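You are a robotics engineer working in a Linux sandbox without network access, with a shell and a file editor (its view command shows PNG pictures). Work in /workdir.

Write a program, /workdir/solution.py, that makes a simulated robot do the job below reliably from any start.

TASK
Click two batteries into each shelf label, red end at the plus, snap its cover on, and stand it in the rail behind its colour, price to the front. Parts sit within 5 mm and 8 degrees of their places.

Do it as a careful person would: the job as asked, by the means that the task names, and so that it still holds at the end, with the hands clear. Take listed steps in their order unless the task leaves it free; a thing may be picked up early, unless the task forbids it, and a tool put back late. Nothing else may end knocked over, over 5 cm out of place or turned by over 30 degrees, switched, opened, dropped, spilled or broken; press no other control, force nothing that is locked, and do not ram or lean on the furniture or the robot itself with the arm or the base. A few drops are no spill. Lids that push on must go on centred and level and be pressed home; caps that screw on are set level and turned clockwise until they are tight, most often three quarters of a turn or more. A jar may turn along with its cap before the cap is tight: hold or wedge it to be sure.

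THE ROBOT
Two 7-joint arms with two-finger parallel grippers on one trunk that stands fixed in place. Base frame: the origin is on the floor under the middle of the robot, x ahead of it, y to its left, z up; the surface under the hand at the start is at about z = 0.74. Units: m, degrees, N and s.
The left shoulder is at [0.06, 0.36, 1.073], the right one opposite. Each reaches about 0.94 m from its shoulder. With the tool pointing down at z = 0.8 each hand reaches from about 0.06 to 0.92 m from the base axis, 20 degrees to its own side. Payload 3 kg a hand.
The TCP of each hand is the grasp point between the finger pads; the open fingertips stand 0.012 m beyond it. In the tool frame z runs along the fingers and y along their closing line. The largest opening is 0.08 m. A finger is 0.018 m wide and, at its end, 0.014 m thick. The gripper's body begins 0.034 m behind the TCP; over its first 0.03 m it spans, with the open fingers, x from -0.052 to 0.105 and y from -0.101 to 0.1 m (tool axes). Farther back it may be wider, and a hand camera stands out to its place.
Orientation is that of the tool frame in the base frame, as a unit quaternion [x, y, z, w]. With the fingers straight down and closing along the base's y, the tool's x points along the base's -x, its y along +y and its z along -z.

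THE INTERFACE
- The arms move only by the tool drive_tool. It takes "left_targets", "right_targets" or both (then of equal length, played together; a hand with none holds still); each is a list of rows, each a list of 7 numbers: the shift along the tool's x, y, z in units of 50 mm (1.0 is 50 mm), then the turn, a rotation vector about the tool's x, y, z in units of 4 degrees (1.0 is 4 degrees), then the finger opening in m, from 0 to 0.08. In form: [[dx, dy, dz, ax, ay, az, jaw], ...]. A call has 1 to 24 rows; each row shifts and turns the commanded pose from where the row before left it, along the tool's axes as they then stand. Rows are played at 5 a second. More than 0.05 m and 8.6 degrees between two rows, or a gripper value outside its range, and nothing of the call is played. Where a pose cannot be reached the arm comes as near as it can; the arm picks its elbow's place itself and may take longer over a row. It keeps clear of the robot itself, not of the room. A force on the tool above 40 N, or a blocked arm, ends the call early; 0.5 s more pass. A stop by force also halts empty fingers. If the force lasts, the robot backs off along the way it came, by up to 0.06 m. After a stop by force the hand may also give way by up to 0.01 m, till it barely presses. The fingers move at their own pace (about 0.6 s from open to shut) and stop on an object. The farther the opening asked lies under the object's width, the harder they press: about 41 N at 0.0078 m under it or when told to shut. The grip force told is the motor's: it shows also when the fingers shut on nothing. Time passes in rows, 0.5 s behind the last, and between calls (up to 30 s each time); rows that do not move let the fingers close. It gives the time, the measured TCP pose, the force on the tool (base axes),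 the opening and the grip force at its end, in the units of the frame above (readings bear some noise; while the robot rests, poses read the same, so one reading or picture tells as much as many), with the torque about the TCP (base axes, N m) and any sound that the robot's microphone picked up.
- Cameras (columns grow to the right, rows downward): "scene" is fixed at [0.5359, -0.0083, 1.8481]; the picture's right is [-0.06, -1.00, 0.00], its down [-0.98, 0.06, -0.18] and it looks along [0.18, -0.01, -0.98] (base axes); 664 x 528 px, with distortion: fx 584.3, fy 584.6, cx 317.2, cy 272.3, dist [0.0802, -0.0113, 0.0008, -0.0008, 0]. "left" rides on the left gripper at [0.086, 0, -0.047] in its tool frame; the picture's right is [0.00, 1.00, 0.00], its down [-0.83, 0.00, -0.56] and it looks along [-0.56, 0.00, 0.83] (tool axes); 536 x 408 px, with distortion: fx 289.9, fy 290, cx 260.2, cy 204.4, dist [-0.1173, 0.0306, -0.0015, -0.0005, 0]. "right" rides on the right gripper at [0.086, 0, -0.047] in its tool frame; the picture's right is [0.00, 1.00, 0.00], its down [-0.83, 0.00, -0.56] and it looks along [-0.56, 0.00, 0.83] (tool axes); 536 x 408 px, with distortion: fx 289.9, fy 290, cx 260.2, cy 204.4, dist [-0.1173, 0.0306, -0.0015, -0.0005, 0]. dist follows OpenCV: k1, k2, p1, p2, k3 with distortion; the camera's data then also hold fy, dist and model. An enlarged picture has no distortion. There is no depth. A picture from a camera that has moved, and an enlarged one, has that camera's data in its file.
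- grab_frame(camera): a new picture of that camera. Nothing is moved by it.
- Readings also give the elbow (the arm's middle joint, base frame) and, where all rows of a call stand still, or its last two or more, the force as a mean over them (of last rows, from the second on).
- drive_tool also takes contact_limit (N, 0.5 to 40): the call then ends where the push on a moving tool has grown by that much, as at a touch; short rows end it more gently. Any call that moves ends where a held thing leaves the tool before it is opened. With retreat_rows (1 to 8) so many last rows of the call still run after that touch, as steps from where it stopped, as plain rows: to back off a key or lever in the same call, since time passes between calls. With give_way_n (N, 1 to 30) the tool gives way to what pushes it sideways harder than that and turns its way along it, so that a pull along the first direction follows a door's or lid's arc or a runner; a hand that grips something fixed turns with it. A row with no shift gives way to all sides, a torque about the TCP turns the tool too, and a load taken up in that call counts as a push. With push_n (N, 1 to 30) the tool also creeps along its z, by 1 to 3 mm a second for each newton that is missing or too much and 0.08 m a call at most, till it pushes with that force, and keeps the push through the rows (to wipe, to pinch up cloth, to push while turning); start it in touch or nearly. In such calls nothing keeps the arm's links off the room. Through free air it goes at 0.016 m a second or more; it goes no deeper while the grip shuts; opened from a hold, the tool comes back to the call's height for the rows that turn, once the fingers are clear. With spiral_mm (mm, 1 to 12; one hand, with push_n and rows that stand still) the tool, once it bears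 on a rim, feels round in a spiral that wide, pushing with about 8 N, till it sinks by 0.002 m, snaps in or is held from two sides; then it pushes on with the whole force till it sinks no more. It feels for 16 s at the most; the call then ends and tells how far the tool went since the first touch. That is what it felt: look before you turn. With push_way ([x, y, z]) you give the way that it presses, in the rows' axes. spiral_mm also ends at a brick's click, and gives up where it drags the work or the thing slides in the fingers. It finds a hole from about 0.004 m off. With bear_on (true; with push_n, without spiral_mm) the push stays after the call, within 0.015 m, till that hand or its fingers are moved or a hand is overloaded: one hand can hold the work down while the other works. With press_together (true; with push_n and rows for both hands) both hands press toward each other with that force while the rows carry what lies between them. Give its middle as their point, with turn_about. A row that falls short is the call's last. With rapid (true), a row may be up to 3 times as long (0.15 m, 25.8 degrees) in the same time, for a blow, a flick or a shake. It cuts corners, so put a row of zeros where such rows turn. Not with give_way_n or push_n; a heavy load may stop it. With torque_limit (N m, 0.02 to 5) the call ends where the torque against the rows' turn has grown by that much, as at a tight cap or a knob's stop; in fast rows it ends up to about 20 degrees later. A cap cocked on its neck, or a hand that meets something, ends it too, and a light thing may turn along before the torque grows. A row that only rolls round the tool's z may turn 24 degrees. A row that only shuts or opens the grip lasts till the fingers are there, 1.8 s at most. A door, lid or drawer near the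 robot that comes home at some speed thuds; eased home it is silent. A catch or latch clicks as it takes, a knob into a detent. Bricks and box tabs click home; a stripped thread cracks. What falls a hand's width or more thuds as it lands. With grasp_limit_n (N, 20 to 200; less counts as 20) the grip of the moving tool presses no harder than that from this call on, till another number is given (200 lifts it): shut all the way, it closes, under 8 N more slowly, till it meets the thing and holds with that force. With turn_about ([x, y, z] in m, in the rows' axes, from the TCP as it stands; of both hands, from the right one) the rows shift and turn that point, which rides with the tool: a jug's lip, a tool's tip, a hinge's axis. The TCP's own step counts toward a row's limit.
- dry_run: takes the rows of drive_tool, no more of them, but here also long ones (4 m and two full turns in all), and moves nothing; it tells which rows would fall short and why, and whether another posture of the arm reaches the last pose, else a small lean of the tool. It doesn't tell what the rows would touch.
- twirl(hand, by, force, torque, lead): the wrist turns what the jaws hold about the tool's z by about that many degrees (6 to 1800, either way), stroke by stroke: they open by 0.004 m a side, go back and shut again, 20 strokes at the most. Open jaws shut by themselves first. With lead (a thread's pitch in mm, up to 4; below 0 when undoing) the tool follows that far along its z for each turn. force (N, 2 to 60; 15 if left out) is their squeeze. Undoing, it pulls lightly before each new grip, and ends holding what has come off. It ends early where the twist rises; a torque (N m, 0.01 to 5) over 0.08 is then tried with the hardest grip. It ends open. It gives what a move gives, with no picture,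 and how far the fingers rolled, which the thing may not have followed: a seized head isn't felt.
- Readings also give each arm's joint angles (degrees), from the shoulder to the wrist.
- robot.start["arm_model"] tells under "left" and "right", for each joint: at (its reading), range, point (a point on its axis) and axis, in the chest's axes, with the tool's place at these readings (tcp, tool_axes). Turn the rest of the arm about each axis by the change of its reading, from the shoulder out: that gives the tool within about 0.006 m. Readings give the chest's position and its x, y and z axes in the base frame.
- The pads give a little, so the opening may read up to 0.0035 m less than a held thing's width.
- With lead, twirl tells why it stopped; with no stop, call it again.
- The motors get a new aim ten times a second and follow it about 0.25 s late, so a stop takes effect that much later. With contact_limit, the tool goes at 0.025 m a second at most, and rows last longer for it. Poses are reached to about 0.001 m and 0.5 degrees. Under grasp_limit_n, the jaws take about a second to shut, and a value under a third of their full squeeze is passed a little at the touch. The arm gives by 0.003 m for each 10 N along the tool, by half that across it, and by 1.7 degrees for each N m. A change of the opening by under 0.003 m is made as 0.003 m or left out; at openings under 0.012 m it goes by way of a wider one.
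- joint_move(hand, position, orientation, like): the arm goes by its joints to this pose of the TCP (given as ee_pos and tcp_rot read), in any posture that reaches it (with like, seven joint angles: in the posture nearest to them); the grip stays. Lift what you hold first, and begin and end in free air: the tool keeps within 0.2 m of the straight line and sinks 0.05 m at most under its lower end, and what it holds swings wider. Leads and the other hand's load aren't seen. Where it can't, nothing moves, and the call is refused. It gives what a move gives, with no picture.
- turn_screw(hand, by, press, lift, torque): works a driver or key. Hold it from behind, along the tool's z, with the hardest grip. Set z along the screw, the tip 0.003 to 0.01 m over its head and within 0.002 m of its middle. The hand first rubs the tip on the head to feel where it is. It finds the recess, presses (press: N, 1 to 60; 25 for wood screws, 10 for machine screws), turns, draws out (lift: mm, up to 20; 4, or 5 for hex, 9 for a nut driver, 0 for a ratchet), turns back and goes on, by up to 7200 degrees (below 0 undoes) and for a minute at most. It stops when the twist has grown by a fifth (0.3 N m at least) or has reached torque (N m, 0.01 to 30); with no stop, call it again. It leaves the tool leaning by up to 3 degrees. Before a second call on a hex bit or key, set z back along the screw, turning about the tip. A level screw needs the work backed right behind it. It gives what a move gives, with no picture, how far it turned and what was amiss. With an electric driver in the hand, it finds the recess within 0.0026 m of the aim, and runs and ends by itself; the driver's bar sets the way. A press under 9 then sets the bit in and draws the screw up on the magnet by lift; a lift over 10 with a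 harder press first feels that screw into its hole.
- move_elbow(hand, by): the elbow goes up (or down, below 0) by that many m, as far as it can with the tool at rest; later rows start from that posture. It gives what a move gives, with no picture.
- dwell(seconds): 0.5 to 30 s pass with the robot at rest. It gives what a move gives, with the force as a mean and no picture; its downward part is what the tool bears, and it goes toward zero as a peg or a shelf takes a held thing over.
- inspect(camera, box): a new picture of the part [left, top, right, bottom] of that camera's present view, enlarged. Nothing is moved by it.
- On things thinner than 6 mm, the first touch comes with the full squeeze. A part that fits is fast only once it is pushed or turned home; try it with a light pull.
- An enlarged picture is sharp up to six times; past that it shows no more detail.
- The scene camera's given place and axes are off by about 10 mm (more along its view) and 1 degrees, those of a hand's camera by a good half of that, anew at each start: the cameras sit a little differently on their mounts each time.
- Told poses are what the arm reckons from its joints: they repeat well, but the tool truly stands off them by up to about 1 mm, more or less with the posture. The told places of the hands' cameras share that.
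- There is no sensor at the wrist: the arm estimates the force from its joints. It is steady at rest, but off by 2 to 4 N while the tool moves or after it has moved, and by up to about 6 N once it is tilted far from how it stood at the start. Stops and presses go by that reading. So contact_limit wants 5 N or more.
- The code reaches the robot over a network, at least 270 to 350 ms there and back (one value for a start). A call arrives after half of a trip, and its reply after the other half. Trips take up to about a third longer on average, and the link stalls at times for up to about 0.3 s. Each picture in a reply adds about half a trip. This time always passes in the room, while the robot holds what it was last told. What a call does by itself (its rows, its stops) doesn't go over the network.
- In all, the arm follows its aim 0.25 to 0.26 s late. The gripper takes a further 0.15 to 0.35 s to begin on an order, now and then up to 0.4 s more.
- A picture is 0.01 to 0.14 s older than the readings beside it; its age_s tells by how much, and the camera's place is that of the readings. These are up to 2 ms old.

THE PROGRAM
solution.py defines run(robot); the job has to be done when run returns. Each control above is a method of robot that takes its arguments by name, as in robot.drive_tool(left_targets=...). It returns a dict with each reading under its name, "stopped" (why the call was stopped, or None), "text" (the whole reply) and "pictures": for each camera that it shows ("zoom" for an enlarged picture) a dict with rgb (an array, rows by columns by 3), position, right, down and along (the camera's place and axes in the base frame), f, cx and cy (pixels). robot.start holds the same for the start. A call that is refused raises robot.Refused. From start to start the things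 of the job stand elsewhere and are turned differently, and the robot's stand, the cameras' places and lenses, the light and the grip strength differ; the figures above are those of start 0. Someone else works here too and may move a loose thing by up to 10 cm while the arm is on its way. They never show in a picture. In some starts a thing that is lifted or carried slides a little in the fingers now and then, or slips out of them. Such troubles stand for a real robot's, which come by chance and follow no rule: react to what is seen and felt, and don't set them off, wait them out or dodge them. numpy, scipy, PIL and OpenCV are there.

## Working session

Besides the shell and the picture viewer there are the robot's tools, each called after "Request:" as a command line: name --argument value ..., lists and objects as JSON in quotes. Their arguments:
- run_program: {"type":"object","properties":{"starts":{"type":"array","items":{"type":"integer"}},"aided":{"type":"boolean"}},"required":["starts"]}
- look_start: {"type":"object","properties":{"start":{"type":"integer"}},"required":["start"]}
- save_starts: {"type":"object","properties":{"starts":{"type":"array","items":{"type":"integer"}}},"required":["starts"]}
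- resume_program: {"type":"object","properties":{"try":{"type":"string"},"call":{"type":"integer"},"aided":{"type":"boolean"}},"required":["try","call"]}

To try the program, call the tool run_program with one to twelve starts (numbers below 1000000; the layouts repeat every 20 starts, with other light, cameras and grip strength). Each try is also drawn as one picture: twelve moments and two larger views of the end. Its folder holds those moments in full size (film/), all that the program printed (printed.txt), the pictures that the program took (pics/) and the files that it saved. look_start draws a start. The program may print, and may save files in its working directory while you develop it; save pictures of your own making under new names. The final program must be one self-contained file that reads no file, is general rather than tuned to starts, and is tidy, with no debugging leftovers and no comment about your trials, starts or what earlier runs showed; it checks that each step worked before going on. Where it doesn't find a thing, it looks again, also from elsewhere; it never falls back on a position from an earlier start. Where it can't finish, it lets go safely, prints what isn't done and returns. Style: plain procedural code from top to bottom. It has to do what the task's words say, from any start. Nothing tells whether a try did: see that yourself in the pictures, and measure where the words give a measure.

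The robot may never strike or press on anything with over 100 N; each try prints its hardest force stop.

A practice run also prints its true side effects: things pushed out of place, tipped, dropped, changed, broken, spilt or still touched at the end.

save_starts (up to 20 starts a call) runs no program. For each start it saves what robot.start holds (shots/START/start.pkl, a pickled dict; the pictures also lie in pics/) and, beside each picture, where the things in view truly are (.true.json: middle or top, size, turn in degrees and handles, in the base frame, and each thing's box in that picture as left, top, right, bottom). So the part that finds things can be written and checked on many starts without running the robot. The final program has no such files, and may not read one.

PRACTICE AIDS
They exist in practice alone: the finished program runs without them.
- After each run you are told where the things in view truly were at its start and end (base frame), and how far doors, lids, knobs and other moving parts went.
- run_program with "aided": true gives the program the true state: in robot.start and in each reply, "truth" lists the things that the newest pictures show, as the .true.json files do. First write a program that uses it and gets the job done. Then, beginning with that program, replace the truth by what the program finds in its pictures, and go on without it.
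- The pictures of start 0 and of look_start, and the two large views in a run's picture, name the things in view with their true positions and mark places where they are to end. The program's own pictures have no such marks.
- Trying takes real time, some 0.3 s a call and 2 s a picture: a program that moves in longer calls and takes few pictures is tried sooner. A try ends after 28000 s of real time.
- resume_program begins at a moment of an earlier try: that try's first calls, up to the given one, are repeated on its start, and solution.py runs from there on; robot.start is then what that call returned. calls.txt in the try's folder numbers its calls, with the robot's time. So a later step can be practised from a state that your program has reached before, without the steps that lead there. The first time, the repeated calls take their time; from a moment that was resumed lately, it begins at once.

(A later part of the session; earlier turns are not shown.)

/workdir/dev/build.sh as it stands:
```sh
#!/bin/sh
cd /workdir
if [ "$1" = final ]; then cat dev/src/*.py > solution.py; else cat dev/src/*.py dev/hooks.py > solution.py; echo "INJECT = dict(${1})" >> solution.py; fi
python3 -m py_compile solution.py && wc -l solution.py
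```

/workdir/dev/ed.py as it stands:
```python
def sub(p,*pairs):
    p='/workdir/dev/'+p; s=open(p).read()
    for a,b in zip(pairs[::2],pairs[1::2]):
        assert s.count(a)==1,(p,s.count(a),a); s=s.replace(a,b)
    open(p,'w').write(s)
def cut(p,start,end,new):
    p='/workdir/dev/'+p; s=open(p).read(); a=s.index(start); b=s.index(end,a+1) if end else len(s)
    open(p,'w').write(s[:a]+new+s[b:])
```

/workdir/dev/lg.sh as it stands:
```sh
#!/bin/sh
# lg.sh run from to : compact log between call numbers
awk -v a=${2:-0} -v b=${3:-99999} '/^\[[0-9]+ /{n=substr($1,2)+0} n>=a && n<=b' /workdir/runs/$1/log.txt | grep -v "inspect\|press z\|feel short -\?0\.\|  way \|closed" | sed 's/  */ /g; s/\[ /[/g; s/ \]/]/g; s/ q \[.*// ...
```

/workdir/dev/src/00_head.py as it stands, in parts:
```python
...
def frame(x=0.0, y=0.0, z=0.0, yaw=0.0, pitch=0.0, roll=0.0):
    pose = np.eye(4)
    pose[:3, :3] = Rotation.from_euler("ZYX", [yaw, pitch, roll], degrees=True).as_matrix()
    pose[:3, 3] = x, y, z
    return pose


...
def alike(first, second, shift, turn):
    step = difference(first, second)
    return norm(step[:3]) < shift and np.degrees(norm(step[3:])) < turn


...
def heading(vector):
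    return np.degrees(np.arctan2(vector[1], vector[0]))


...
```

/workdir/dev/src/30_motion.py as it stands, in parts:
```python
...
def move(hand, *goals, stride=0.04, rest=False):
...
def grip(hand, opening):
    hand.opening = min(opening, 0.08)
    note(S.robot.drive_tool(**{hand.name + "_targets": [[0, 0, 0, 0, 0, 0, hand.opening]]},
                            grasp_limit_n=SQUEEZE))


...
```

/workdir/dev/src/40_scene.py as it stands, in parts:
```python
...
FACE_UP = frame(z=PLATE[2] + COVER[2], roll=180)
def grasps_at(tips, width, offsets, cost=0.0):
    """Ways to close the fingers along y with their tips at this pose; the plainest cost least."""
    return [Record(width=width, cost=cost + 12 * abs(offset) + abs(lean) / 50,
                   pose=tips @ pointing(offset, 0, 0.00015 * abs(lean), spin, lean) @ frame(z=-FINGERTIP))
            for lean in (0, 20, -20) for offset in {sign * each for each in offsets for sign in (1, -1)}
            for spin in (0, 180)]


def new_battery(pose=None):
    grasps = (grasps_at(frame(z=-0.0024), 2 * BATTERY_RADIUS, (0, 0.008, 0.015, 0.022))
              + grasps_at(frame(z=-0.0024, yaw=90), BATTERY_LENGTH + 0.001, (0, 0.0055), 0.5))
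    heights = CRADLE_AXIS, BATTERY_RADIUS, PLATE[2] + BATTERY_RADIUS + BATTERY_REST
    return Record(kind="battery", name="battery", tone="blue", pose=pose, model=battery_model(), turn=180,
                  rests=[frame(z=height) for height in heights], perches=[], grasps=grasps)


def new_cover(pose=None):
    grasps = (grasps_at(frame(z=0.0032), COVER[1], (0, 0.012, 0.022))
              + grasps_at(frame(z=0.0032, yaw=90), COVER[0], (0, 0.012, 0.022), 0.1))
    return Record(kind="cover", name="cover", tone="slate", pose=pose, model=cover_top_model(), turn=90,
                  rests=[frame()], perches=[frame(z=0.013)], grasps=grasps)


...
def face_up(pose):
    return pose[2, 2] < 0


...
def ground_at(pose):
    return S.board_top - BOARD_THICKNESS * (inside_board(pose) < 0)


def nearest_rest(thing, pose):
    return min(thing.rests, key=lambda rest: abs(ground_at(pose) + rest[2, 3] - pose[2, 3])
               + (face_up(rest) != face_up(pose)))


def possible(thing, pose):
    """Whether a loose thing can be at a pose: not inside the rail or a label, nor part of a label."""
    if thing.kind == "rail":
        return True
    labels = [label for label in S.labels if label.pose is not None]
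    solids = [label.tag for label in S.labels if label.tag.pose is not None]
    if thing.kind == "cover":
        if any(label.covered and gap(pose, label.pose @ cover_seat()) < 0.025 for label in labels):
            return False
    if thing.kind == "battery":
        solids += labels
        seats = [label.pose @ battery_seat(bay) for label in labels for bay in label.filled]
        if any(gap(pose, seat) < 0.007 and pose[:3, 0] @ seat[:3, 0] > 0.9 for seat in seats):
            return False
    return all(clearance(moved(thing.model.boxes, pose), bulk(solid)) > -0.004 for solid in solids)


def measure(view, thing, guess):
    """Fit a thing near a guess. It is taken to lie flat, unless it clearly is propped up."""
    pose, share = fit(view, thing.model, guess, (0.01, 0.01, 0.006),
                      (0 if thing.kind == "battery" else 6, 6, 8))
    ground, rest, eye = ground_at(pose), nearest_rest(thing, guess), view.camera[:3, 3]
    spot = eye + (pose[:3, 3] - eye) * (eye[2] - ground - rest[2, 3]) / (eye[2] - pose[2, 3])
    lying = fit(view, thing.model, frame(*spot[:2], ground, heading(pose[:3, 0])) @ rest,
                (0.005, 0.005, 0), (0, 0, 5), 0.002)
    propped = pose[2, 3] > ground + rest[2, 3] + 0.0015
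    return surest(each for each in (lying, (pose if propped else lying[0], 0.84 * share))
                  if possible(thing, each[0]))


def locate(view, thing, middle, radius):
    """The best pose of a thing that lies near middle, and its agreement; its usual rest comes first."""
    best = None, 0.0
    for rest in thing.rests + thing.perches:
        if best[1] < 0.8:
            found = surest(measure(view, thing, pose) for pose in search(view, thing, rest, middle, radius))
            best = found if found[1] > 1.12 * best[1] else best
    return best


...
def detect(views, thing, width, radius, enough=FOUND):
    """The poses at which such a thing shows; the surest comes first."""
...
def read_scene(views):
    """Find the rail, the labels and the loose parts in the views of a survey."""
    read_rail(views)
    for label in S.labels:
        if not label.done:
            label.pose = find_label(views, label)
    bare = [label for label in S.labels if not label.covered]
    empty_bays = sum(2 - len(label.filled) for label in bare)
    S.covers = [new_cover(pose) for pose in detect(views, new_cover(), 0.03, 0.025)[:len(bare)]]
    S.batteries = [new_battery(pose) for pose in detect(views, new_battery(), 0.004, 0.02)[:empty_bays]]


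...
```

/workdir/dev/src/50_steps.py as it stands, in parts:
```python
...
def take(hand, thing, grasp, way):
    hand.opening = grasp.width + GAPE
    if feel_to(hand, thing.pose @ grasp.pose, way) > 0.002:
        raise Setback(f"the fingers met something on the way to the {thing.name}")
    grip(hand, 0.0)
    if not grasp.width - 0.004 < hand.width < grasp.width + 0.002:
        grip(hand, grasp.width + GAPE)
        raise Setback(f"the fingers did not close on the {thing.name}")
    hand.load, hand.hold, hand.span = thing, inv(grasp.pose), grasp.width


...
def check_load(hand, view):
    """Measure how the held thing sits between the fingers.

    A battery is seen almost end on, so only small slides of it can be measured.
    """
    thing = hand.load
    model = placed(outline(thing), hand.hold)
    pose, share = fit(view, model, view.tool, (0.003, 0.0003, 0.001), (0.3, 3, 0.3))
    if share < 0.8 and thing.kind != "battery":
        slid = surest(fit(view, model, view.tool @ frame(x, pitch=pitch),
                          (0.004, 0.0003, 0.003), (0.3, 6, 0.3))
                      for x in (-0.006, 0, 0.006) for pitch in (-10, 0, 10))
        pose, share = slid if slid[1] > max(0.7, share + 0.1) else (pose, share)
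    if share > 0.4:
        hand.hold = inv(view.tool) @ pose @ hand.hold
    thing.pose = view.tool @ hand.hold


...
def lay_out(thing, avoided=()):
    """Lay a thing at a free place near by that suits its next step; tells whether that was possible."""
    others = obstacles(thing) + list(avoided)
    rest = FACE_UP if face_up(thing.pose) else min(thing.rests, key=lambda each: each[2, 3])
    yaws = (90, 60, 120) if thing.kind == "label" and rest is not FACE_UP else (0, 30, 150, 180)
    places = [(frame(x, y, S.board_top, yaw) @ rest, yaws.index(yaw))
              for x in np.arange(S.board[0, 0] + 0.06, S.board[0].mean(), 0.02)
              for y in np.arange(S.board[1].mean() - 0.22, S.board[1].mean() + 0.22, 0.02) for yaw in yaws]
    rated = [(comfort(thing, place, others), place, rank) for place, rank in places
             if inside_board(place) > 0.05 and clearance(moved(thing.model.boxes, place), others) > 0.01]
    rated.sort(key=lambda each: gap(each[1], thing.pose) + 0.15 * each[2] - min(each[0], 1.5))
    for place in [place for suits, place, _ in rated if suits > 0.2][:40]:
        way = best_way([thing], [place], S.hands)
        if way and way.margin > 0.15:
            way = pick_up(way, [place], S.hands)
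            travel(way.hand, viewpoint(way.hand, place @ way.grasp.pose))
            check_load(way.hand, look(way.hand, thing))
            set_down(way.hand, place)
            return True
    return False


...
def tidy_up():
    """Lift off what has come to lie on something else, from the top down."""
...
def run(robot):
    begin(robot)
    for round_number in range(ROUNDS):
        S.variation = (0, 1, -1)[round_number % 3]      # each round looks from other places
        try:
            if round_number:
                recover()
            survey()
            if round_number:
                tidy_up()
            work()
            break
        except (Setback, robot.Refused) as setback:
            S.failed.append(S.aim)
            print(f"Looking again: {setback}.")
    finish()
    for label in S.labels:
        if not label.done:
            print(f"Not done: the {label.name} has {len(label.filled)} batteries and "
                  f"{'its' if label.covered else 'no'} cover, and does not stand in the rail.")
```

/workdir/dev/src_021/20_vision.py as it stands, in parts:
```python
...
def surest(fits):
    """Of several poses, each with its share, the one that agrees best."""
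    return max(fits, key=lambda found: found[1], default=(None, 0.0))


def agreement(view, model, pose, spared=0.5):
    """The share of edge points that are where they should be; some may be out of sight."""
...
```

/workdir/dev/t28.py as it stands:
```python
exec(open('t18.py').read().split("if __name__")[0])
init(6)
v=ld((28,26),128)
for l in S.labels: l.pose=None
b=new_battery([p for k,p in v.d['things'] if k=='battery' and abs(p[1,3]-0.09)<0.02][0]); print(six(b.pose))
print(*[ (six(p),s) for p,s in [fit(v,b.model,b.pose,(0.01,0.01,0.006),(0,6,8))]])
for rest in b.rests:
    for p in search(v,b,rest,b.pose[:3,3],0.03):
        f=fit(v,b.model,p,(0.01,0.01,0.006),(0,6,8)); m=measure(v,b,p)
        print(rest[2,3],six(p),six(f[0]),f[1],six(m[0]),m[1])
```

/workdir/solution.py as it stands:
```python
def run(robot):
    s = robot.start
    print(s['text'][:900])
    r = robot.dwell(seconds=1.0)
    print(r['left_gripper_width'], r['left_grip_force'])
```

View /workdir/m1.png

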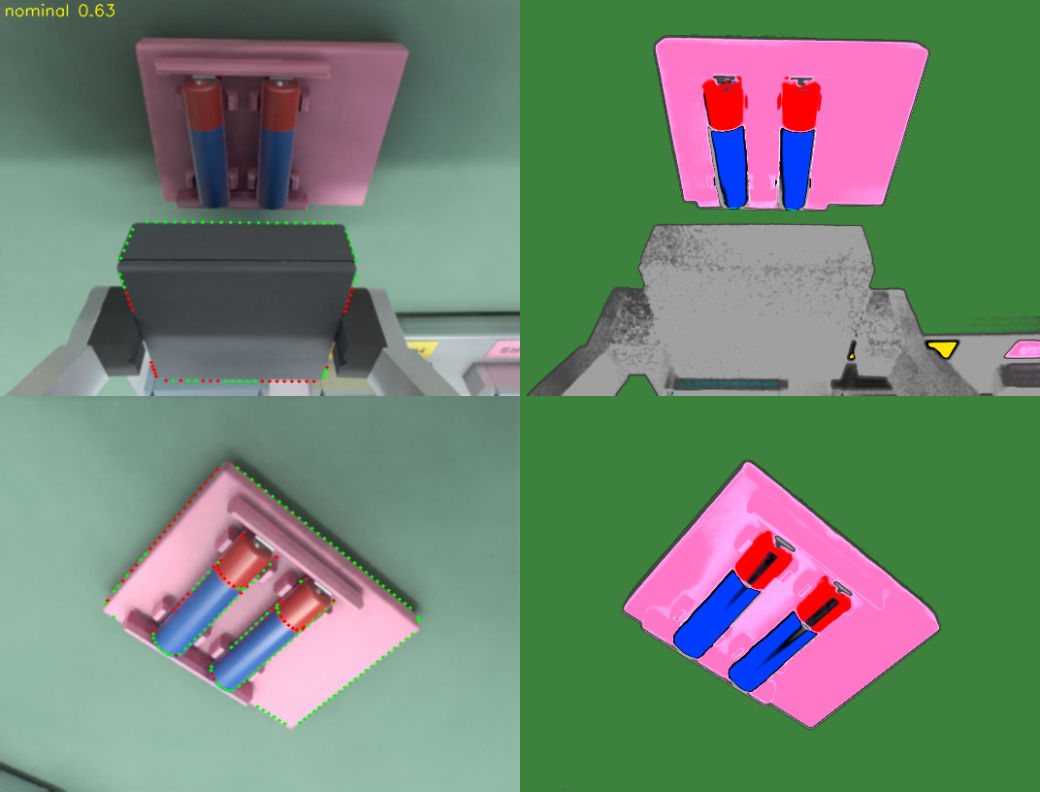

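```bash
cd /workdir/dev; python3 - <<'E'
from ed import *
cut('src/40_scene.py','def measure(view, thing, guess):','def locate(', '''def measure(view, thing, guess):
    """Fit a thing near a guess. It is taken to lie flat, unless it clearly is propped up."""
    pose, share = fit(view, thing.model, guess, (0.01, 0.01, 0.006),
                      (0 if thing.kind == "battery" else 6, 6, 8))
    ground, eye = ground_at(pose), view.camera[:3, 3]
    expected, seen = nearest_rest(thing, guess), nearest_rest(thing, pose)
    found = []
    for rest in [seen] if seen is expected else [expected, seen]:
        spot = eye + (pose[:3, 3] - eye) * (eye[2] - ground - rest[2, 3]) / (eye[2] - pose[2, 3])
        found.append(fit(view, thing.model, frame(*spot[:2], ground, heading(pose[:3, 0])) @ rest,
                         (0.005, 0.005, 0), (0, 0, 5), 0.002))
    propped = pose[2, 3] > ground + lowest_rest(thing, pose)[2, 3] + 0.0015
    found.append((pose if propped else found[-1][0], 0.84 * share))
    return surest(each for each in found if possible(thing, each[0]))


''')
sub('src/40_scene.py','def possible(thing, pose):','''def lowest_rest(thing, pose):
    return min(thing.rests, key=lambda rest: (face_up(rest) != face_up(pose), rest[2, 3]))


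def possible(thing, pose):''',
'''    bare = [label for label in S.labels if not label.covered]
    empty_bays = sum(2 - len(label.filled) for label in bare)
    S.covers = [new_cover(pose) for pose in detect(views, new_cover(), 0.03, 0.025)[:len(bare)]]
    S.batteries = [new_battery(pose) for pose in detect(views, new_battery(), 0.004, 0.02)[:empty_bays]]
''','''    S.covers = [new_cover(pose) for pose in detect(views, new_cover(), 0.03, 0.025)]
    S.batteries = [new_battery(pose) for pose in detect(views, new_battery(), 0.004, 0.02)]
''')
sub('src/50_steps.py','''    rest = FACE_UP if face_up(thing.pose) else min(thing.rests, key=lambda each: each[2, 3])
''','''    rest = lowest_rest(thing, thing.pose)
''','''    grip(hand, 0.0)
    if not grasp.width''','''    grip(hand, 0.0)
    if hand.width > grasp.width + 0.002:      # the tips may have caught on what the thing lies in
        grip(hand, grasp.width + GAPE)
        move(hand, frame(*-0.0013 * np.array(way)) @ hand.pose, rest=True)
        grip(hand, 0.0)
    if not grasp.width''','''    if share > 0.4:
        hand.hold''','''    if share > np.clip(agreement(view, model, view.tool) + 0.1, 0.4, 0.8):
        hand.hold''','''            if round_number:
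                tidy_up()
''','''            if round_number or (len(S.batteries), len(S.covers)) != (2 * len(COLOURS), len(COLOURS)):
                tidy_up()
''')
sub('src/40_scene.py','grasps_at(frame(z=-0.0024), 2','grasps_at(frame(z=-0.0021), 2','grasps_at(frame(z=-0.0024, yaw=90)','grasps_at(frame(z=-0.0021, yaw=90)')
E
python3 t28.py; grep -h "load battery" ../runs/028_*/log.txt | sed 's/  */ /g' | sed 's/.*change//' | awk -F'[][]' '{print $2, "| err", $6, "|", $8}' | head -40 | paste - - | cut -c1-200
```

```text
[ 571.9    91.38  760.92 -103.51   -0.     -0.  ]
(array([ 571.9 ,   91.38,  760.92, -103.51,   -0.  ,   -0.  ]), 0.0)
0.0132 [ 579.4    94.38  760.92 -102.      0.      0.  ] [ 577.62   90.    753.61 -103.95    2.16   -0.04] 0.96875 [ 577.59   89.75  752.97 -104.02    0.     -0.  ] 0.96875
0.0132 [582.4  107.88 760.92  78.     0.     0.  ] [580.55 101.81 754.2   76.17  -3.38   0.05] 0.5625 [581.42 106.45 760.92  75.49  -0.    -0.  ] 0.6296296296296297
0.00525 [ 577.9    89.88  752.97 -102.      0.      0.  ] [ 577.59   89.83  753.23 -103.98    1.65   -0.03] 0.96875 [ 577.59   89.75  752.97 -104.02    0.      0.  ] 0.96875
0.00525 [580.9  101.88 752.97  78.     0.     0.  ] [580.46 101.21 752.83  76.16  -2.11   0.03] 0.5625 [580.54 101.61 752.97  76.11  -0.     0.  ] 0.5625
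0.01905 [ 579.4    98.88  766.77 -102.      0.      0.  ] [ 577.64   90.16  753.94 -103.95    2.58   -0.04] 0.96875 [ 577.59   89.75  752.97 -104.02    0.     -0.  ] 0.96875
0.01905 [583.9  112.38 766.77  72.     0.     0.  ] [580.67 102.51 755.51  76.1   -3.87  -0.14] 0.5625 [580.54 101.61 752.97  76.11  -0.    -0.  ] 0.5625
-0.4 -0.1 0. -0. 0.3 0.  | err 2.2 0.4 0.1 | 0.86	-0.4 -0.1 0. -0. 1.1 0.  | err 0.6 0.8 0.4 | 0.7
-0.3 -0.1 -0.2 -0. 0.7 0.  | err 0.8 1.2 0.2 | 0.76	-0.7 -0. 0.4 -0. 0.5 0.  | err 0.9 0.1 0.7 | 0.86
-0. -0.1 -0.4 -0.1 0.7 0.  | err 0.6 0.7 0.  | 0.73	-0.1 -0. -0. -0. 0.1 0.  | err  1.6 0.7 -0.4 | 0.86
-0.6 -0.2 0.8 -0.1 1.3 0.  | err -0.3 -2. -0.9 | 0.81	 0. -0. 0. 0. 0. 0. | err -0.4 -0. 1.4 | 0.0
-0.8 -0.2 0.7 -0. 1.3 0.  | err -0.5 -1.7 -0.9 | 0.78	 1. -0.1 0.3 -0. -0.4 0.  | err  1.9 -0.1 1.2 | 0.63
-0. -0.1 0. -0. -0.1 0.  | err -0.1 -1.9 0.2 | 0.56	 0.6 -0.2 0.6 -0. 1.9 0.  | err -1.9 -0. 0.2 | 0.66
-0.6 0.1 0.7 0. -0.1 -0.  | err -0.8 -1.6 -1.2 | 0.86	-0.4 0. 0.6 0. 0.1 -0.  | err  0.1 0.7 -0.6 | 0.78
 0.8 0. -0. 0. 0.2 -0.  | err 1.3 0.3 0.  | 0.62	-0.9 0. 0.4 -0. 0.1 -0.  | err  0.7 0.2 -0.7 | 0.78
-0.2 0. 0.4 0. -0.1 -0.  | err  1.2 0.2 -1.1 | 0.78	 0.4 -0. -0. -0. 0.2 0.  | err  2.1 -0.3 0.9 | 0.56
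 0.7 0. -0.1 0. 0.5 -0.  | err  0.4 -0. -0.9 | 0.56	-0.2 -0.3 0.1 -0.1 0.5 0.1 | err  0.8 -1.2 0.8 | 0.86
 0.1 -0.2 0.2 -0.1 0.2 0.  | err 0. 0.1 0.5 | 0.76	-0.7 -0.2 -0. -0.1 0. 0.  | err  0.1 -0.3 0.5 | 0.79
 0.2 -0.3 -0.2 -0.1 0.1 0.1 | err  0.4 -0.6 0.6 | 0.83	-0.2 -0.2 -0.1 -0.1 -0.3 0.  | err -0.4 0. 0.5 | 0.73
 0.1 -0.3 0.6 -0.1 0.3 0.1 | err -0.1 -0.9 1.1 | 0.86	
```

```bash
cd /workdir/dev; python3 - <<'E'
from ed import *
sub('src/50_steps.py','''    if share > np.clip(agreement(view, model, view.tool) + 0.1, 0.4, 0.8):
''','''    if share > 0.4 and (alike(pose, view.tool, 0.0015, 2) or share > agreement(view, model, view.tool) + 0.1):
''')
E
cd ..; sh dev/build.sh "most=4, battery=0.25, cover=0.4, label=0.4, **{'label-left':0.5,'label-right':0.4}, seed=1"
```

```text
1538 solution.py
```

Request:
run_program --starts '[30,31,32,33,34,35]' --aided true

```text
start 30: the program ran to its end; ended at 2685 s after 1063 calls; force stops 0; side effects: none; picture: runs/030_start30/film.png
truly, at the start (base frame, m): shelf label middle [0.586, -0.21, 0.755], turned 90.0 degrees; shelf label middle [0.575, -0.015, 0.755], turned -79.0 degrees; shelf label middle [0.586, -0.1, 0.755], turned 90.0 degrees; battery middle [0.713, 0.26, 0.761], turned -90.0 degrees; battery middle [0.713, 0.16, 0.761], turned 90.0 degrees; battery cover middle [0.723, -0.36, 0.755], turned -90.0 degrees; battery middle [0.633, 0.26, 0.761], turned 90.0 degrees; battery middle [0.633, 0.16, 0.761], turned -90.0 degrees; battery cover middle [0.62, -0.4, 0.755], turned 178.0 degrees; battery middle [0.553, 0.26, 0.761], turned -90.0 degrees; battery middle [0.553, 0.16, 0.761], turned 90.0 degrees; battery cover middle [0.543, -0.36, 0.755], turned -90.0 degrees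; green kit board middle [0.633, -0.1, 0.749], turned -90.0 degrees; label rail middle [0.728, -0.1, 0.761], turned -90.0 degrees; shelf label leaflet middle [0.959, -0.177, 0.873], turned -89.0 degrees
truly, at the end (base frame, m): shelf label middle [0.586, -0.201, 0.755], turned 90.0 degrees; shelf label middle [0.734, -0.092, 0.798], turned 90.0 degrees; shelf label middle [0.563, 0.12, 0.755], turned 180.0 degrees; battery middle [0.717, 0.268, 0.761], turned -90.0 degrees; battery middle [0.716, 0.168, 0.761], turned 90.0 degrees; battery cover middle [0.722, -0.352, 0.755], turned -90.0 degrees; battery middle [0.563, 0.122, 0.761], turned -179.0 degrees; battery cover middle [0.619, -0.391, 0.755], turned 177.0 degrees; battery middle [0.563, 0.101, 0.761], turned 179.0 degrees; battery cover middle [0.743, -0.092, 0.806], turned -90.0 degrees
Looking again: the yellow label is not where it was.
INJECT label-left
Looking again: the yellow label has slipped out of the left hand.
INJECT label
Looking again: the teal label has slipped out of the right hand.
INJECT battery
Looking again: the battery has slipped out of the left hand.
Looking again: the battery does not lie squarely over its seat.
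Looking again: the fingers did not close on the battery.
Looking again: no hand could take the battery where it lay.
Looking again: no hand could take the battery where it lay.
Looking again: no hand could take the battery where it lay.
Looking again: no hand could take the battery where it lay.
Looking again: no hand could take the battery where it lay.
Looking again: no hand could take the battery where it lay.
Looking again: no hand could take the battery where it lay.
Looking again: no hand could take the battery where it lay.
Looking again: no hand could take the battery where it lay.
Looking again: no hand could take the battery where it lay.
Looking again: no hand could take the battery where it lay.
Looking again: no hand could take the battery where it lay.
Looking again: no hand could take the battery where it lay.
Looking again: no hand could take the battery where it lay.
Looking again: no hand could take the battery where it lay.
Looking again: no hand could take the battery where it lay.
Looking again: no hand could take the battery where it lay.
Looking again: no hand could take the battery where it lay.
Not done: the pink label has 0 batteries and no cover, and does not stand in the rail.
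Not done: the teal label has 1 batteries and no cover, and does not stand in the rail.
calls 1060 looks 309 time 2684.7 cpu 823

start 31: the program ran to its end; ended at 1533 s after 783 calls; force stops 0; side effects: none; picture: runs/030_start31/film.png
truly, at the start (base frame, m): shelf label middle [0.586, -0.36, 0.755], turned 90.0 degrees; shelf label middle [0.589, -0.162, 0.755], turned 167.0 degrees; shelf label middle [0.601, -0.25, 0.755], turned 86.0 degrees; battery middle [0.713, 0.11, 0.761], turned -90.0 degrees; battery middle [0.713, 0.01, 0.761], turned 90.0 degrees; battery cover middle [0.723, -0.51, 0.755], turned -90.0 degrees; battery middle [0.633, 0.11, 0.761], turned 90.0 degrees; battery middle [0.633, 0.01, 0.761], turned -90.0 degrees; battery cover middle [0.641, -0.586, 0.755], turned -131.0 degrees; battery middle [0.553, 0.11, 0.761], turned -90.0 degrees; battery middle [0.553, 0.01, 0.761], turned 90.0 degrees; battery cover middle [0.543, -0.51, 0.755], turned -90.0 degrees; green kit board middle [0.633, -0.25, 0.749], turned -90.0 degrees; label rail middle [0.728, -0.25, 0.761], turned -90.0 degrees; shelf label leaflet middle [0.956, -0.318, 0.873], turned -99.0 degrees
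truly, at the end (base frame, m): shelf label middle [0.733, -0.156, 0.798], turned 90.0 degrees; shelf label middle [0.733, -0.25, 0.798], turned 90.0 degrees; shelf label middle [0.733, -0.345, 0.798], turned 90.0 degrees; battery middle [0.739, -0.156, 0.795], turned 90.0 degrees; battery middle [0.74, -0.156, 0.816], turned 90.0 degrees; battery cover middle [0.741, -0.156, 0.806], turned -90.0 degrees; battery middle [0.739, -0.25, 0.795], turned 90.0 degrees; battery cover middle [0.741, -0.345, 0.805], turned 90.0 degrees; battery middle [0.74, -0.25, 0.816], turned 90.0 degrees; battery middle [0.74, -0.345, 0.816], turned 90.0 degrees; battery cover middle [0.741, -0.25, 0.805], turned -90.0 degrees; green kit board middle [0.633, -0.25, 0.749], turned -90.0 degrees; label rail middle [0.728, -0.25, 0.761], turned -90.0 degrees
Looking again: the battery does not lie squarely over its seat.
INJECT battery
Looking again: the battery has slipped out of the right hand.
INJECT label
Looking again: the yellow label has slipped out of the right hand.
INJECT cover
Looking again: the cover has slipped out of the right hand.
INJECT cover
Looking again: the cover has slipped out of the right hand.
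calls 779 looks 196 time 1533.1 cpu 229

start 32: the program ran to its end; ended at 1278 s after 630 calls; force stops 0; side effects: none; picture: runs/030_start32/film.png
truly, at the start (base frame, m): shelf label middle [0.686, -0.26, 0.755], turned 90.0 degrees; shelf label middle [0.676, -0.011, 0.755], turned 119.0 degrees; shelf label middle [0.688, -0.145, 0.755], turned 63.0 degrees; battery middle [0.813, 0.21, 0.761], turned -90.0 degrees; battery middle [0.813, 0.11, 0.761], turned 90.0 degrees; battery cover middle [0.823, -0.41, 0.755], turned -90.0 degrees; battery middle [0.733, 0.21, 0.761], turned 90.0 degrees; battery middle [0.733, 0.11, 0.761], turned -90.0 degrees; battery cover middle [0.742, -0.451, 0.755], turned 3.0 degrees; battery middle [0.653, 0.21, 0.761], turned -90.0 degrees; battery middle [0.653, 0.11, 0.761], turned 90.0 degrees; battery cover middle [0.643, -0.41, 0.755], turned -90.0 degrees; green kit board middle [0.733, -0.15, 0.749], turned -90.0 degrees; label rail middle [0.828, -0.15, 0.761], turned -90.0 degrees
truly, at the end (base frame, m): shelf label middle [0.833, -0.055, 0.798], turned 90.0 degrees; shelf label middle [0.833, -0.151, 0.798], turned 90.0 degrees; shelf label middle [0.833, -0.245, 0.798], turned 90.0 degrees; battery middle [0.84, -0.055, 0.816], turned 90.0 degrees; battery middle [0.839, -0.055, 0.795], turned 90.0 degrees; battery cover middle [0.841, -0.055, 0.806], turned -90.0 degrees; battery middle [0.839, -0.245, 0.795], turned 90.0 degrees; battery middle [0.84, -0.245, 0.816], turned 90.0 degrees; battery cover middle [0.841, -0.245, 0.806], turned -90.0 degrees; battery cover middle [0.841, -0.151, 0.805], turned -90.0 degrees
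INJECT label-right
Looking again: the yellow label has slipped out of the right hand.
INJECT label-left
Looking again: the yellow label has slipped out of the left hand.
INJECT label
Looking again: the teal label has slipped out of the right hand.
Looking again: the fingers did not close on the cover.
INJECT cover
Looking again: the cover has slipped out of the right hand.
calls 626 looks 137 time 1277.9 cpu 161

start 33: the program ran to its end; ended at 2858 s after 1163 calls; force stops 0; side effects: none; picture: runs/030_start33/film.png
truly, at the start (base frame, m): shelf label middle [0.536, -0.21, 0.755], turned 90.0 degrees; shelf label middle [0.536, 0.01, 0.755], turned 90.0 degrees; shelf label middle [0.536, -0.1, 0.755], turned 90.0 degrees; battery middle [0.663, 0.26, 0.761], turned -90.0 degrees; battery middle [0.663, 0.16, 0.761], turned 90.0 degrees; battery cover middle [0.673, -0.36, 0.755], turned -90.0 degrees; battery middle [0.583, 0.26, 0.761], turned 90.0 degrees; battery middle [0.583, 0.16, 0.761], turned -90.0 degrees; battery cover middle [0.567, -0.467, 0.755], turned -173.0 degrees; battery middle [0.503, 0.26, 0.761], turned -90.0 degrees; battery middle [0.503, 0.16, 0.761], turned 90.0 degrees; battery cover middle [0.493, -0.36, 0.755], turned -90.0 degrees; green kit board middle [0.583, -0.1, 0.749], turned -90.0 degrees; label rail middle [0.678, -0.1, 0.761], turned -90.0 degrees; shelf label leaflet middle [0.921, -0.101, 0.873], turned -100.0 degrees
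truly, at the end (base frame, m): shelf label middle [0.547, 0.132, 0.755], turned -128.0 degrees; shelf label middle [0.683, -0.1, 0.798], turned 90.0 degrees; shelf label middle [0.535, -0.1, 0.755], turned 90.0 degrees; battery middle [0.663, 0.26, 0.761], turned -90.0 degrees; battery middle [0.545, 0.133, 0.761], turned -129.0 degrees; battery cover middle [0.673, -0.36, 0.755], turned -90.0 degrees; battery middle [0.562, 0.12, 0.761], turned -128.0 degrees; battery middle [0.537, -0.198, 0.753], turned 0.0 degrees; battery cover middle [0.691, -0.1, 0.805], turned 90.0 degrees; battery cover middle [0.516, 0.001, 0.755], turned -90.0 degrees; security tag middle [0.498, -0.79, 0.75], turned -110.0 degrees; green kit board middle [0.583, -0.1, 0.749], turned -90.0 degrees
INJECT label
Looking again: the yellow label has slipped out of the right hand.
Looking again: the fingers did not close on the battery.
Looking again: the cover has slipped out of the right hand.
INJECT label
Looking again: the pink label has slipped out of the right hand.
INJECT cover
Looking again: the cover has slipped out of the right hand.
INJECT cover
Looking again: the cover has slipped out of the right hand.
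Looking again: the battery does not lie squarely over its seat.
Looking again: no hand could take the battery where it lay.
Looking again: no hand could take the battery where it lay.
Looking again: no hand could take the battery where it lay.
Looking again: no hand could take the battery where it lay.
Looking again: no hand could take the battery where it lay.
Looking again: no hand could take the battery where it lay.
Looking again: no hand could take the battery where it lay.
Looking again: no hand could take the battery where it lay.
Looking again: no hand could take the battery where it lay.
Looking again: no hand could take the battery where it lay.
Looking again: the pink label is not where it was.
Looking again: no hand could take the battery where it lay.
Looking again: no hand could take the battery where it lay.
Looking again: no hand could take the battery where it lay.
Looking again: no hand could take the battery where it lay.
Looking again: no hand could take the battery where it lay.
Looking again: no hand could take the battery where it lay.
Not done: the pink label has 1 batteries and no cover, and does not stand in the rail.
Not done: the teal label has 0 batteries and no cover, and does not stand in the rail.
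calls 1159 looks 333 time 2857.4 cpu 824

start 34: the program ran to its end; ended at 1866 s after 865 calls; force stops 0; side effects: none; picture: runs/030_start34/film.png
truly, at the start (base frame, m): shelf label middle [0.534, -0.173, 0.755], turned -103.0 degrees; shelf label middle [0.533, 0.096, 0.755], turned -169.0 degrees; shelf label middle [0.524, -0.03, 0.755], turned -10.0 degrees; battery middle [0.663, 0.31, 0.761], turned -90.0 degrees; battery middle [0.663, 0.21, 0.761], turned 90.0 degrees; battery cover middle [0.673, -0.31, 0.755], turned -90.0 degrees; battery middle [0.583, 0.31, 0.761], turned 90.0 degrees; battery middle [0.583, 0.21, 0.761], turned -90.0 degrees; battery cover middle [0.584, -0.436, 0.755], turned 18.0 degrees; battery middle [0.503, 0.31, 0.761], turned -90.0 degrees; battery middle [0.503, 0.21, 0.761], turned 90.0 degrees; battery cover middle [0.493, -0.31, 0.755], turned -90.0 degrees; green kit board middle [0.583, -0.05, 0.749], turned -90.0 degrees; label rail middle [0.678, -0.05, 0.761], turned -90.0 degrees; shelf label leaflet middle [0.903, -0.067, 0.873], turned -87.0 degrees
truly, at the end (base frame, m): shelf label middle [0.683, 0.045, 0.798], turned 90.0 degrees; shelf label middle [0.683, -0.05, 0.798], turned 90.0 degrees; shelf label middle [0.683, -0.144, 0.798], turned 90.0 degrees; battery middle [0.69, 0.045, 0.816], turned 90.0 degrees; battery cover middle [0.691, 0.045, 0.806], turned -90.0 degrees; battery cover middle [0.691, -0.144, 0.806], turned -90.0 degrees; battery middle [0.689, 0.045, 0.795], turned 90.0 degrees; battery cover middle [0.691, -0.05, 0.806], turned 90.0 degrees; security tag middle [0.498, -0.74, 0.75], turned -110.0 degrees
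INJECT battery
Looking again: the battery has slipped out of the left hand.
INJECT battery
Looking again: the battery has slipped out of the left hand.
INJECT battery
Looking again: the battery has slipped out of the left hand.
Looking again: the cover is not where it was.
Looking again: the cover cannot be set down.
INJECT cover
Looking again: the cover has slipped out of the right hand.
Looking again: the cover cannot be set down.
Looking again: the battery is not where it was.
Looking again: no hand could take the battery where it lay.
calls 861 looks 218 time 1865.5 cpu 368

start 35: the program ran to its end; ended at 2862 s after 1213 calls; force stops 0; side effects: none; picture: runs/030_start35/film.png
truly, at the start (base frame, m): shelf label middle [0.686, -0.21, 0.755], turned 90.0 degrees; shelf label middle [0.681, -0.004, 0.755], turned -92.0 degrees; shelf label middle [0.705, -0.103, 0.755], turned 140.0 degrees; battery middle [0.813, 0.26, 0.761], turned -90.0 degrees; battery middle [0.813, 0.16, 0.761], turned 90.0 degrees; battery cover middle [0.823, -0.36, 0.755], turned -90.0 degrees; battery middle [0.733, 0.26, 0.761], turned 90.0 degrees; battery middle [0.733, 0.16, 0.761], turned -90.0 degrees; battery cover middle [0.723, -0.396, 0.755], turned -9.0 degrees; battery middle [0.653, 0.26, 0.761], turned -90.0 degrees; battery middle [0.653, 0.16, 0.761], turned 90.0 degrees; battery cover middle [0.643, -0.36, 0.755], turned -90.0 degrees; green kit board middle [0.733, -0.1, 0.749], turned -90.0 degrees; label rail middle [0.828, -0.1, 0.761], turned -90.0 degrees
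truly, at the end (base frame, m): shelf label middle [0.685, -0.209, 0.755], turned 90.0 degrees; shelf label middle [0.666, 0.019, 0.755], turned -180.0 degrees; shelf label middle [0.705, -0.103, 0.755], turned 140.0 degrees; battery middle [0.813, 0.26, 0.761], turned -90.0 degrees; battery middle [0.813, 0.16, 0.761], turned 90.0 degrees; battery cover middle [0.823, -0.36, 0.755], turned -90.0 degrees; battery middle [0.733, 0.26, 0.761], turned 90.0 degrees; battery middle [0.733, 0.16, 0.761], turned -90.0 degrees; battery cover middle [0.723, -0.396, 0.755], turned -9.0 degrees; battery middle [0.666, 0.022, 0.761], turned 180.0 degrees; battery middle [0.666, 0.001, 0.761], turned -180.0 degrees; battery cover middle [0.653, -0.161, 0.762], turned -50.0 degrees
INJECT battery
Looking again: the battery has slipped out of the left hand.
INJECT battery
Looking again: the battery has slipped out of the right hand.
Looking again: the yellow label has slipped out of the left hand.
INJECT battery
Looking again: the battery has slipped out of the left hand.
INJECT cover
Looking again: the cover has slipped out of the right hand.
Looking again: no hand could take the cover where it lay.
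Looking again: no hand could take the cover where it lay.
Looking again: no hand could take the cover where it lay.
Looking again: no hand could take the cover where it lay.
Looking again: no hand could take the cover where it lay.
Looking again: no hand could take the cover where it lay.
Looking again: no hand could take the cover where it lay.
Looking again: no hand could take the cover where it lay.
Looking again: no hand could take the cover where it lay.
Looking again: no hand could take the cover where it lay.
Looking again: no hand could take the cover where it lay.
Looking again: no hand could take the cover where it lay.
Looking again: no hand could take the cover where it lay.
Looking again: no hand could take the cover where it lay.
Looking again: no hand could take the cover where it lay.
Looking again: no hand could take the cover where it lay.
Looking again: no hand could take the cover where it lay.
Looking again: no hand could take the cover where it lay.
Looking again: no hand could take the cover where it lay.
Not done: the pink label has 0 batteries and no cover, and does not stand in the rail.
Not done: the yellow label has 2 batteries and no cover, and does not stand in the rail.
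Not done: the teal label has 0 batteries and no cover, and does not stand in the rail.
calls 1209 looks 366 time 2861.9 cpu 703
```

```bash
cd /workdir; grep -n "SETBACK\|INJECT" runs/030_start30/log.txt | head -12 | cut -c1-150; grep -n "SETBACK\|INJECT" runs/030_start33/log.txt | head -16 | cut -c1-150
```

```text
25:[32 82s] !! SETBACK the yellow label is not where it was [0.97, 0.53, 0.97, 0.97, 0.52, 0.0]
187:[185 370s] !! INJECT label-left row 1 of 10 [585.6  49.7 823.3]
188:[186 375s]   * drive_tool ['left_targets'] INJECTED []
189:[186 375s] !! SETBACK the yellow label has slipped out of the left hand [0.99, 0.96]
270:[258 540s] !! INJECT label row 12 of 15 [585.5 -61.6 793.6]
271:[259 548s]   * drive_tool ['right_targets'] INJECTED []
272:[259 548s] !! SETBACK the teal label has slipped out of the right hand [0.99, 0.99]
347:[321 671s] !! INJECT battery row 1 of 18 [630.7 180.1 795.2]
348:[322 675s]   * drive_tool ['left_targets'] INJECTED []
349:[322 675s] !! SETBACK the battery has slipped out of the left hand [0.94, 0.94]
404:[368 772s] !! SETBACK the battery does not lie squarely over its seat [0.96, 0.93, 0.89]
450:[403 857s] !! SETBACK the fingers did not close on the battery [1.0, 1.0]
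56:[48 136s] !! INJECT label row 1 of 15 [536.9  21.  789.8]
57:[49 142s]   * drive_tool ['right_targets'] INJECTED []
58:[49 142s] !! SETBACK the yellow label has slipped out of the right hand [0.99, 0.99]
156:[137 307s] !! SETBACK the fingers did not close on the battery [0.97, 0.97]
243:[211 471s] !! SETBACK the cover has slipped out of the right hand [0.78, 0.48, 1.0, 0.77, 0.78, 0.48]
272:[228 528s] !! SETBACK the cover is not where it was [0.74, 0.5, 0.76, 0.5, 0.73, 0.18]
347:[310 680s] !! INJECT label row 12 of 15 [ 535.6 -161.8  793.6]
348:[311 688s]   * drive_tool ['right_targets'] INJECTED []
349:[311 688s] !! SETBACK the pink label has slipped out of the right hand [1.0, 0.99]
397:[346 766s] !! INJECT cover row 2 of 14 [ 532.7 -162.8  797.8]
398:[347 773s]   * drive_tool ['right_targets'] INJECTED []
399:[347 773s] !! SETBACK the cover has slipped out of the right hand [0.74, 0.5, 0.83, 0.5, 0.73, 0.0]
450:[385 865s] !! INJECT cover row 5 of 10 [ 515.6 -262.7  793.4]
451:[386 871s]   * drive_tool ['right_targets'] INJECTED []
452:[386 871s] !! SETBACK the cover has slipped out of the right hand [0.5, 0.45, 0.98, 0.0, 0.55, 0.44]
587:[507 1127s] !! SETBACK the battery does not lie squarely over its seat [0.97, 0.95, 0.19]
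```

```bash
cd /workdir; W=190 dev/lg.sh 030_start30 350 460 | grep -v "tag \[" | cut -c1-190; sed -n 15,26p runs/030_start30/log.txt | sed 's/  */ /g'| cut -c1-150
```

```text
[352 748s] look 97 left
[352 748s] sight battery [632.3 223.7 753.3 100.2 -0. -0.] err [0.3 -1.3 0.3] trueyaw 100.0 tilt 3 [0.91, 0.91]
[360 762s] look 98 left
[360 762s] load battery change [0.5 -0. 0.3 -0. 0.2 0.] [619.2 -60. 796.3 -179.3 -0.1 12.1] err [1.2 0. 0.3] trueyaw -179.0 tilt 17 [0.89] w 0.0094
[360 762s] sight teal label [586.3 -63.5 748. 90.9 0. -0.] err [0.3 -0.5 0.5] trueyaw -179.0 tilt 0 [0.96, 0.93]
[368 772s] look 99 left
[368 772s] !! SETBACK the battery does not lie squarely over its seat [0.96, 0.93, 0.89]
[368 772s] == recover 
[370 778s] == survey 
[372 781s] look 100 left
[374 784s] look 101 left
[377 790s] look 102 right
[379 793s] look 103 right
[379 793s] scene board [[465.0, 795.0], [-525.0, 325.0]] 
 pink label [585.2 -209. 748. 0.1] 
 yellow label [721.4 -98.7 798. 0.3] 
 teal label [580.4 -62.5 748. 91.9] 
 battery [712.2 159.6 761.2 88.6] 
 battery [712.2 260.1 761.2 -88.6] 
 battery [581.7 -59.9 767.1 -177.5] 
 cover [617.8 -397.5 748. -92.4] 
 cover [719.2 -357.6 748. 0.2]
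[379 793s] == look_closer 
[381 817s] look 104 right
[381 817s] sight cover [619.5 -399.4 748. -92.5 -0. -0.] err [-0.5 0.6 0.] trueyaw 178.0 tilt 0 [0.75, 1.0, 0.75, 1.0, 0.75]
[383 820s] look 105 right
[383 820s] sight cover [722.2 -359.6 748. -0.2 0. -0.] err [-0.8 0.4 0.] trueyaw -90.0 tilt 0 [0.47, 1.0, 0.81, 0.8, 0.47]
[385 824s] look 106 right
[385 824s] sight battery [583.2 -61.2 767.1 -178.3 -0. 0.] err [0.2 -0.2 0.1] trueyaw -178.0 tilt 17 [0.81, 0.67, 0.78, 0.8, 0.8]
[388 832s] look 107 left
[388 832s] sight battery [713.2 159.5 761.2 89.9 -0. 0.] err [0.2 -0.5 0.2] trueyaw 90.0 tilt 11 [0.98, 0.98]
[390 834s] look 108 left
[390 834s] sight battery [713.8 260.6 761.2 -90. 0. 0.] err [0.8 0.6 0.2] trueyaw -90.0 tilt 11 [0.97, 0.97]
[393 841s] look 109 right
[393 841s] sight pink label [585.6 -209.9 748. 0.2 0. -0.] err [-0.4 0.1 0.5] trueyaw 90.0 tilt 0 [0.99, 0.99]
[395 843s] look 110 right
[395 843s] sight teal label [583. -63.3 748. 92. -0. 0.] err [-0. -0.3 0.5] trueyaw -178.0 tilt 0 [0.96, 0.95]
[395 843s] == lay_out battery
[397 847s] look 111 right
[397 847s] sight battery [583.5 -61.2 767.1 -178.1 0. 0.] err [0.5 -0.2 0.1] trueyaw -178.0 tilt 17 [1.0, 1.0]
[403 857s] !! SETBACK the fingers did not close on the battery [1.0, 1.0]
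[403 857s] == recover 
[405 863s] == survey 
[407 865s] look 112 left
[409 868s] look 113 left
[412 875s] look 114 right
[414 878s] look 115 right
[414 878s] scene board [[465.0, 795.0], [-525.0, 325.0]] 
 pink label [584.7 -209.6 748. 0.] 
 yellow label [720.5 -99.8 798. 0.3] 
 teal label [579.6 -64.4 748. 90.1] 
 battery [710.7 260.4 761.2 -91.1] 
 battery [719. 157.4 753.3 88.6] 
 battery [582.9 -63.1 761.2 -178.6] 
 cover [617.5 -397.9 748. -92.1] 
 cover [719.7 -359.8 748. -0.]
[414 878s] == look_closer 
[416 906s] look 116 right
[416 906s] sight cover [619.4 -400. 748. -92.3 0. -0.] err [-0.6 0. 0.] trueyaw 178.0 tilt 0 [0.78, 1.0, 0.78, 1.0, 0.78]
[418 909s] look 117 right
[418 909s] sight cover [722.6 -359.5 748. -0.2 0. -0.] err [-0.4 0.5 0.] trueyaw -90.0 tilt 0 [0.49, 1.0, 0.81, 0.7, 0.49]
[420 912s] look 118 right
[420 912s] sight battery [584.3 -59.9 761.2 -179.9 -0. -0.] err [3.3 2.1 -3.8] trueyaw -179.0 tilt 5 [0.84, 0.89, 0.69]
[423 920s] look 119 left
[423 920s] sight battery [713.8 159.8 761.2 89.9 0. -0.] err [0.8 -0.2 0.2] trueyaw 90.0 tilt 11 [1.0, 0.72, 1.0]
[425 922s] look 120 left
[425 922s] sight battery [713.6 260.7 761.2 -90.2 -0. 0.] err [0.6 0.7 0.2] trueyaw -90.0 tilt 11 [0.94, 0.94]
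[428 928s] look 121 right
[428 928s] sight pink label [585.7 -209.8 748. 0.1 0. -0.] err [-0.3 0.2 0.5] trueyaw 90.0 tilt 0 [0.99, 0.98]
[430 931s] look 122 right
[430 931s] sight teal label [580.9 -63.7 748. 91.6 -0. 0.] err [-0.1 0.3 0.5] trueyaw -179.0 tilt 0 [0.93, 0.93]
[430 931s] == lay_out battery
[430 931s] == slide_clear battery
[436 952s] * drive_tool ['left_targets'] stopped in row 2 (left hand): the force on the tool changed by as much as was asked; the commanded pose now lies on the row's line, as far along as t
[436 952s] feel short 2.8 off [-0.6 -0.4 -2.8 -0.2 0.3 -0.4] F 3.8
[439 958s] !! SETBACK no hand could take the battery where it lay [0.93, 0.93]
[439 958s] == recover 
[441 964s] == survey 
[443 967s] look 123 left
[445 970s] look 124 left
[448 978s] look 125 right
[450 980s] look 126 right
[450 980s] scene board [[465.0, 795.0], [-525.0, 325.0]] 
 pink label [585.4 -209.8 748. 0.2] 
 yellow label [721.8 -99.3 798. 0.5] 
 teal label [575.3 -24.5 748. 92.] 
 battery [713. 260.5 761.2 -91.] 
 battery [575.7 -22.1 761.2 -178.3] 
 battery [712.5 159.7 761.2 89.7] 
 cover [618.7 -400.4 748. -92.2] 
 cover [721. -358.2 748. -0.2]
[450 980s] == look_closer 
[452 995s] look 127 right
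[452 995s] sight cover [619.3 -399.8 748. -92.2 0. -0.] err [-0.7 0.2 0.] trueyaw 178.0 tilt 0 [0.78, 1.0, 0.78, 1.0, 0.78]
[454 998s] look 128 right
[454 998s] sight cover [722.7 -359.9 748. 0.3 0. 0.] err [-0.3 0.1 0.] trueyaw -90.0 tilt 0 [0.51, 0.98, 0.83, 0.81, 0.51]
[456 1002s] look 129 right
[456 1002s] sight battery [575.8 -20.6 761.2 -177.4 0. -0.] err [0.8 0.4 -0.8] trueyaw -178.0 tilt 2 [0.89, 0.92]
[459 1009s] look 130 left
[459 1009s] sight battery [713.6 159.5 761.2 89.8 -0. -0.] err [0.6 -0.5 0.2] trueyaw 90.0 tilt 11 [0.89, 0.86]
[23 51s] look 9 right q [ -5. 30. 20. 118. -15. 43. -70.]
[25 58s] * inspect [] None ['1.79 times; it has an f, cx and cy of its own']
[25 58s] look 10 right q [ 24. 29. -8. 118. 6. 42. 76.]
[25 58s] calibrated right [ 81.9 -2.9 -47. 89. 0.2 -34.3] level 748.0 [0.98, 0.98, 0.52, 1.0, 1.0, 0.55, 0.99, 0.99, 0.52, 1.0, 1.0, 0.54, 0.99, 0.99,
[28 77s] * inspect [] None ['1.97 times; it has an f, cx and cy of its own']
[28 77s] look 11 left q [ 21. 30. 9. 108. -6. 42. -2.]
[30 80s] * inspect [] None ['1.98 times; it has an f, cx and cy of its own']
[30 80s] look 12 left q [ 32. 30. 12. 107. -9. 43. 12.]
[32 82s] * inspect [] None ['1.68 times; it has an f, cx and cy of its own']
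[32 82s] look 13 left q [29. 48. 10. 81. -8. 69. 4.]
[32 82s] !! SETBACK the yellow label is not where it was [0.97, 0.53, 0.97, 0.97, 0.52, 0.0]
[32 82s] == recover 
```

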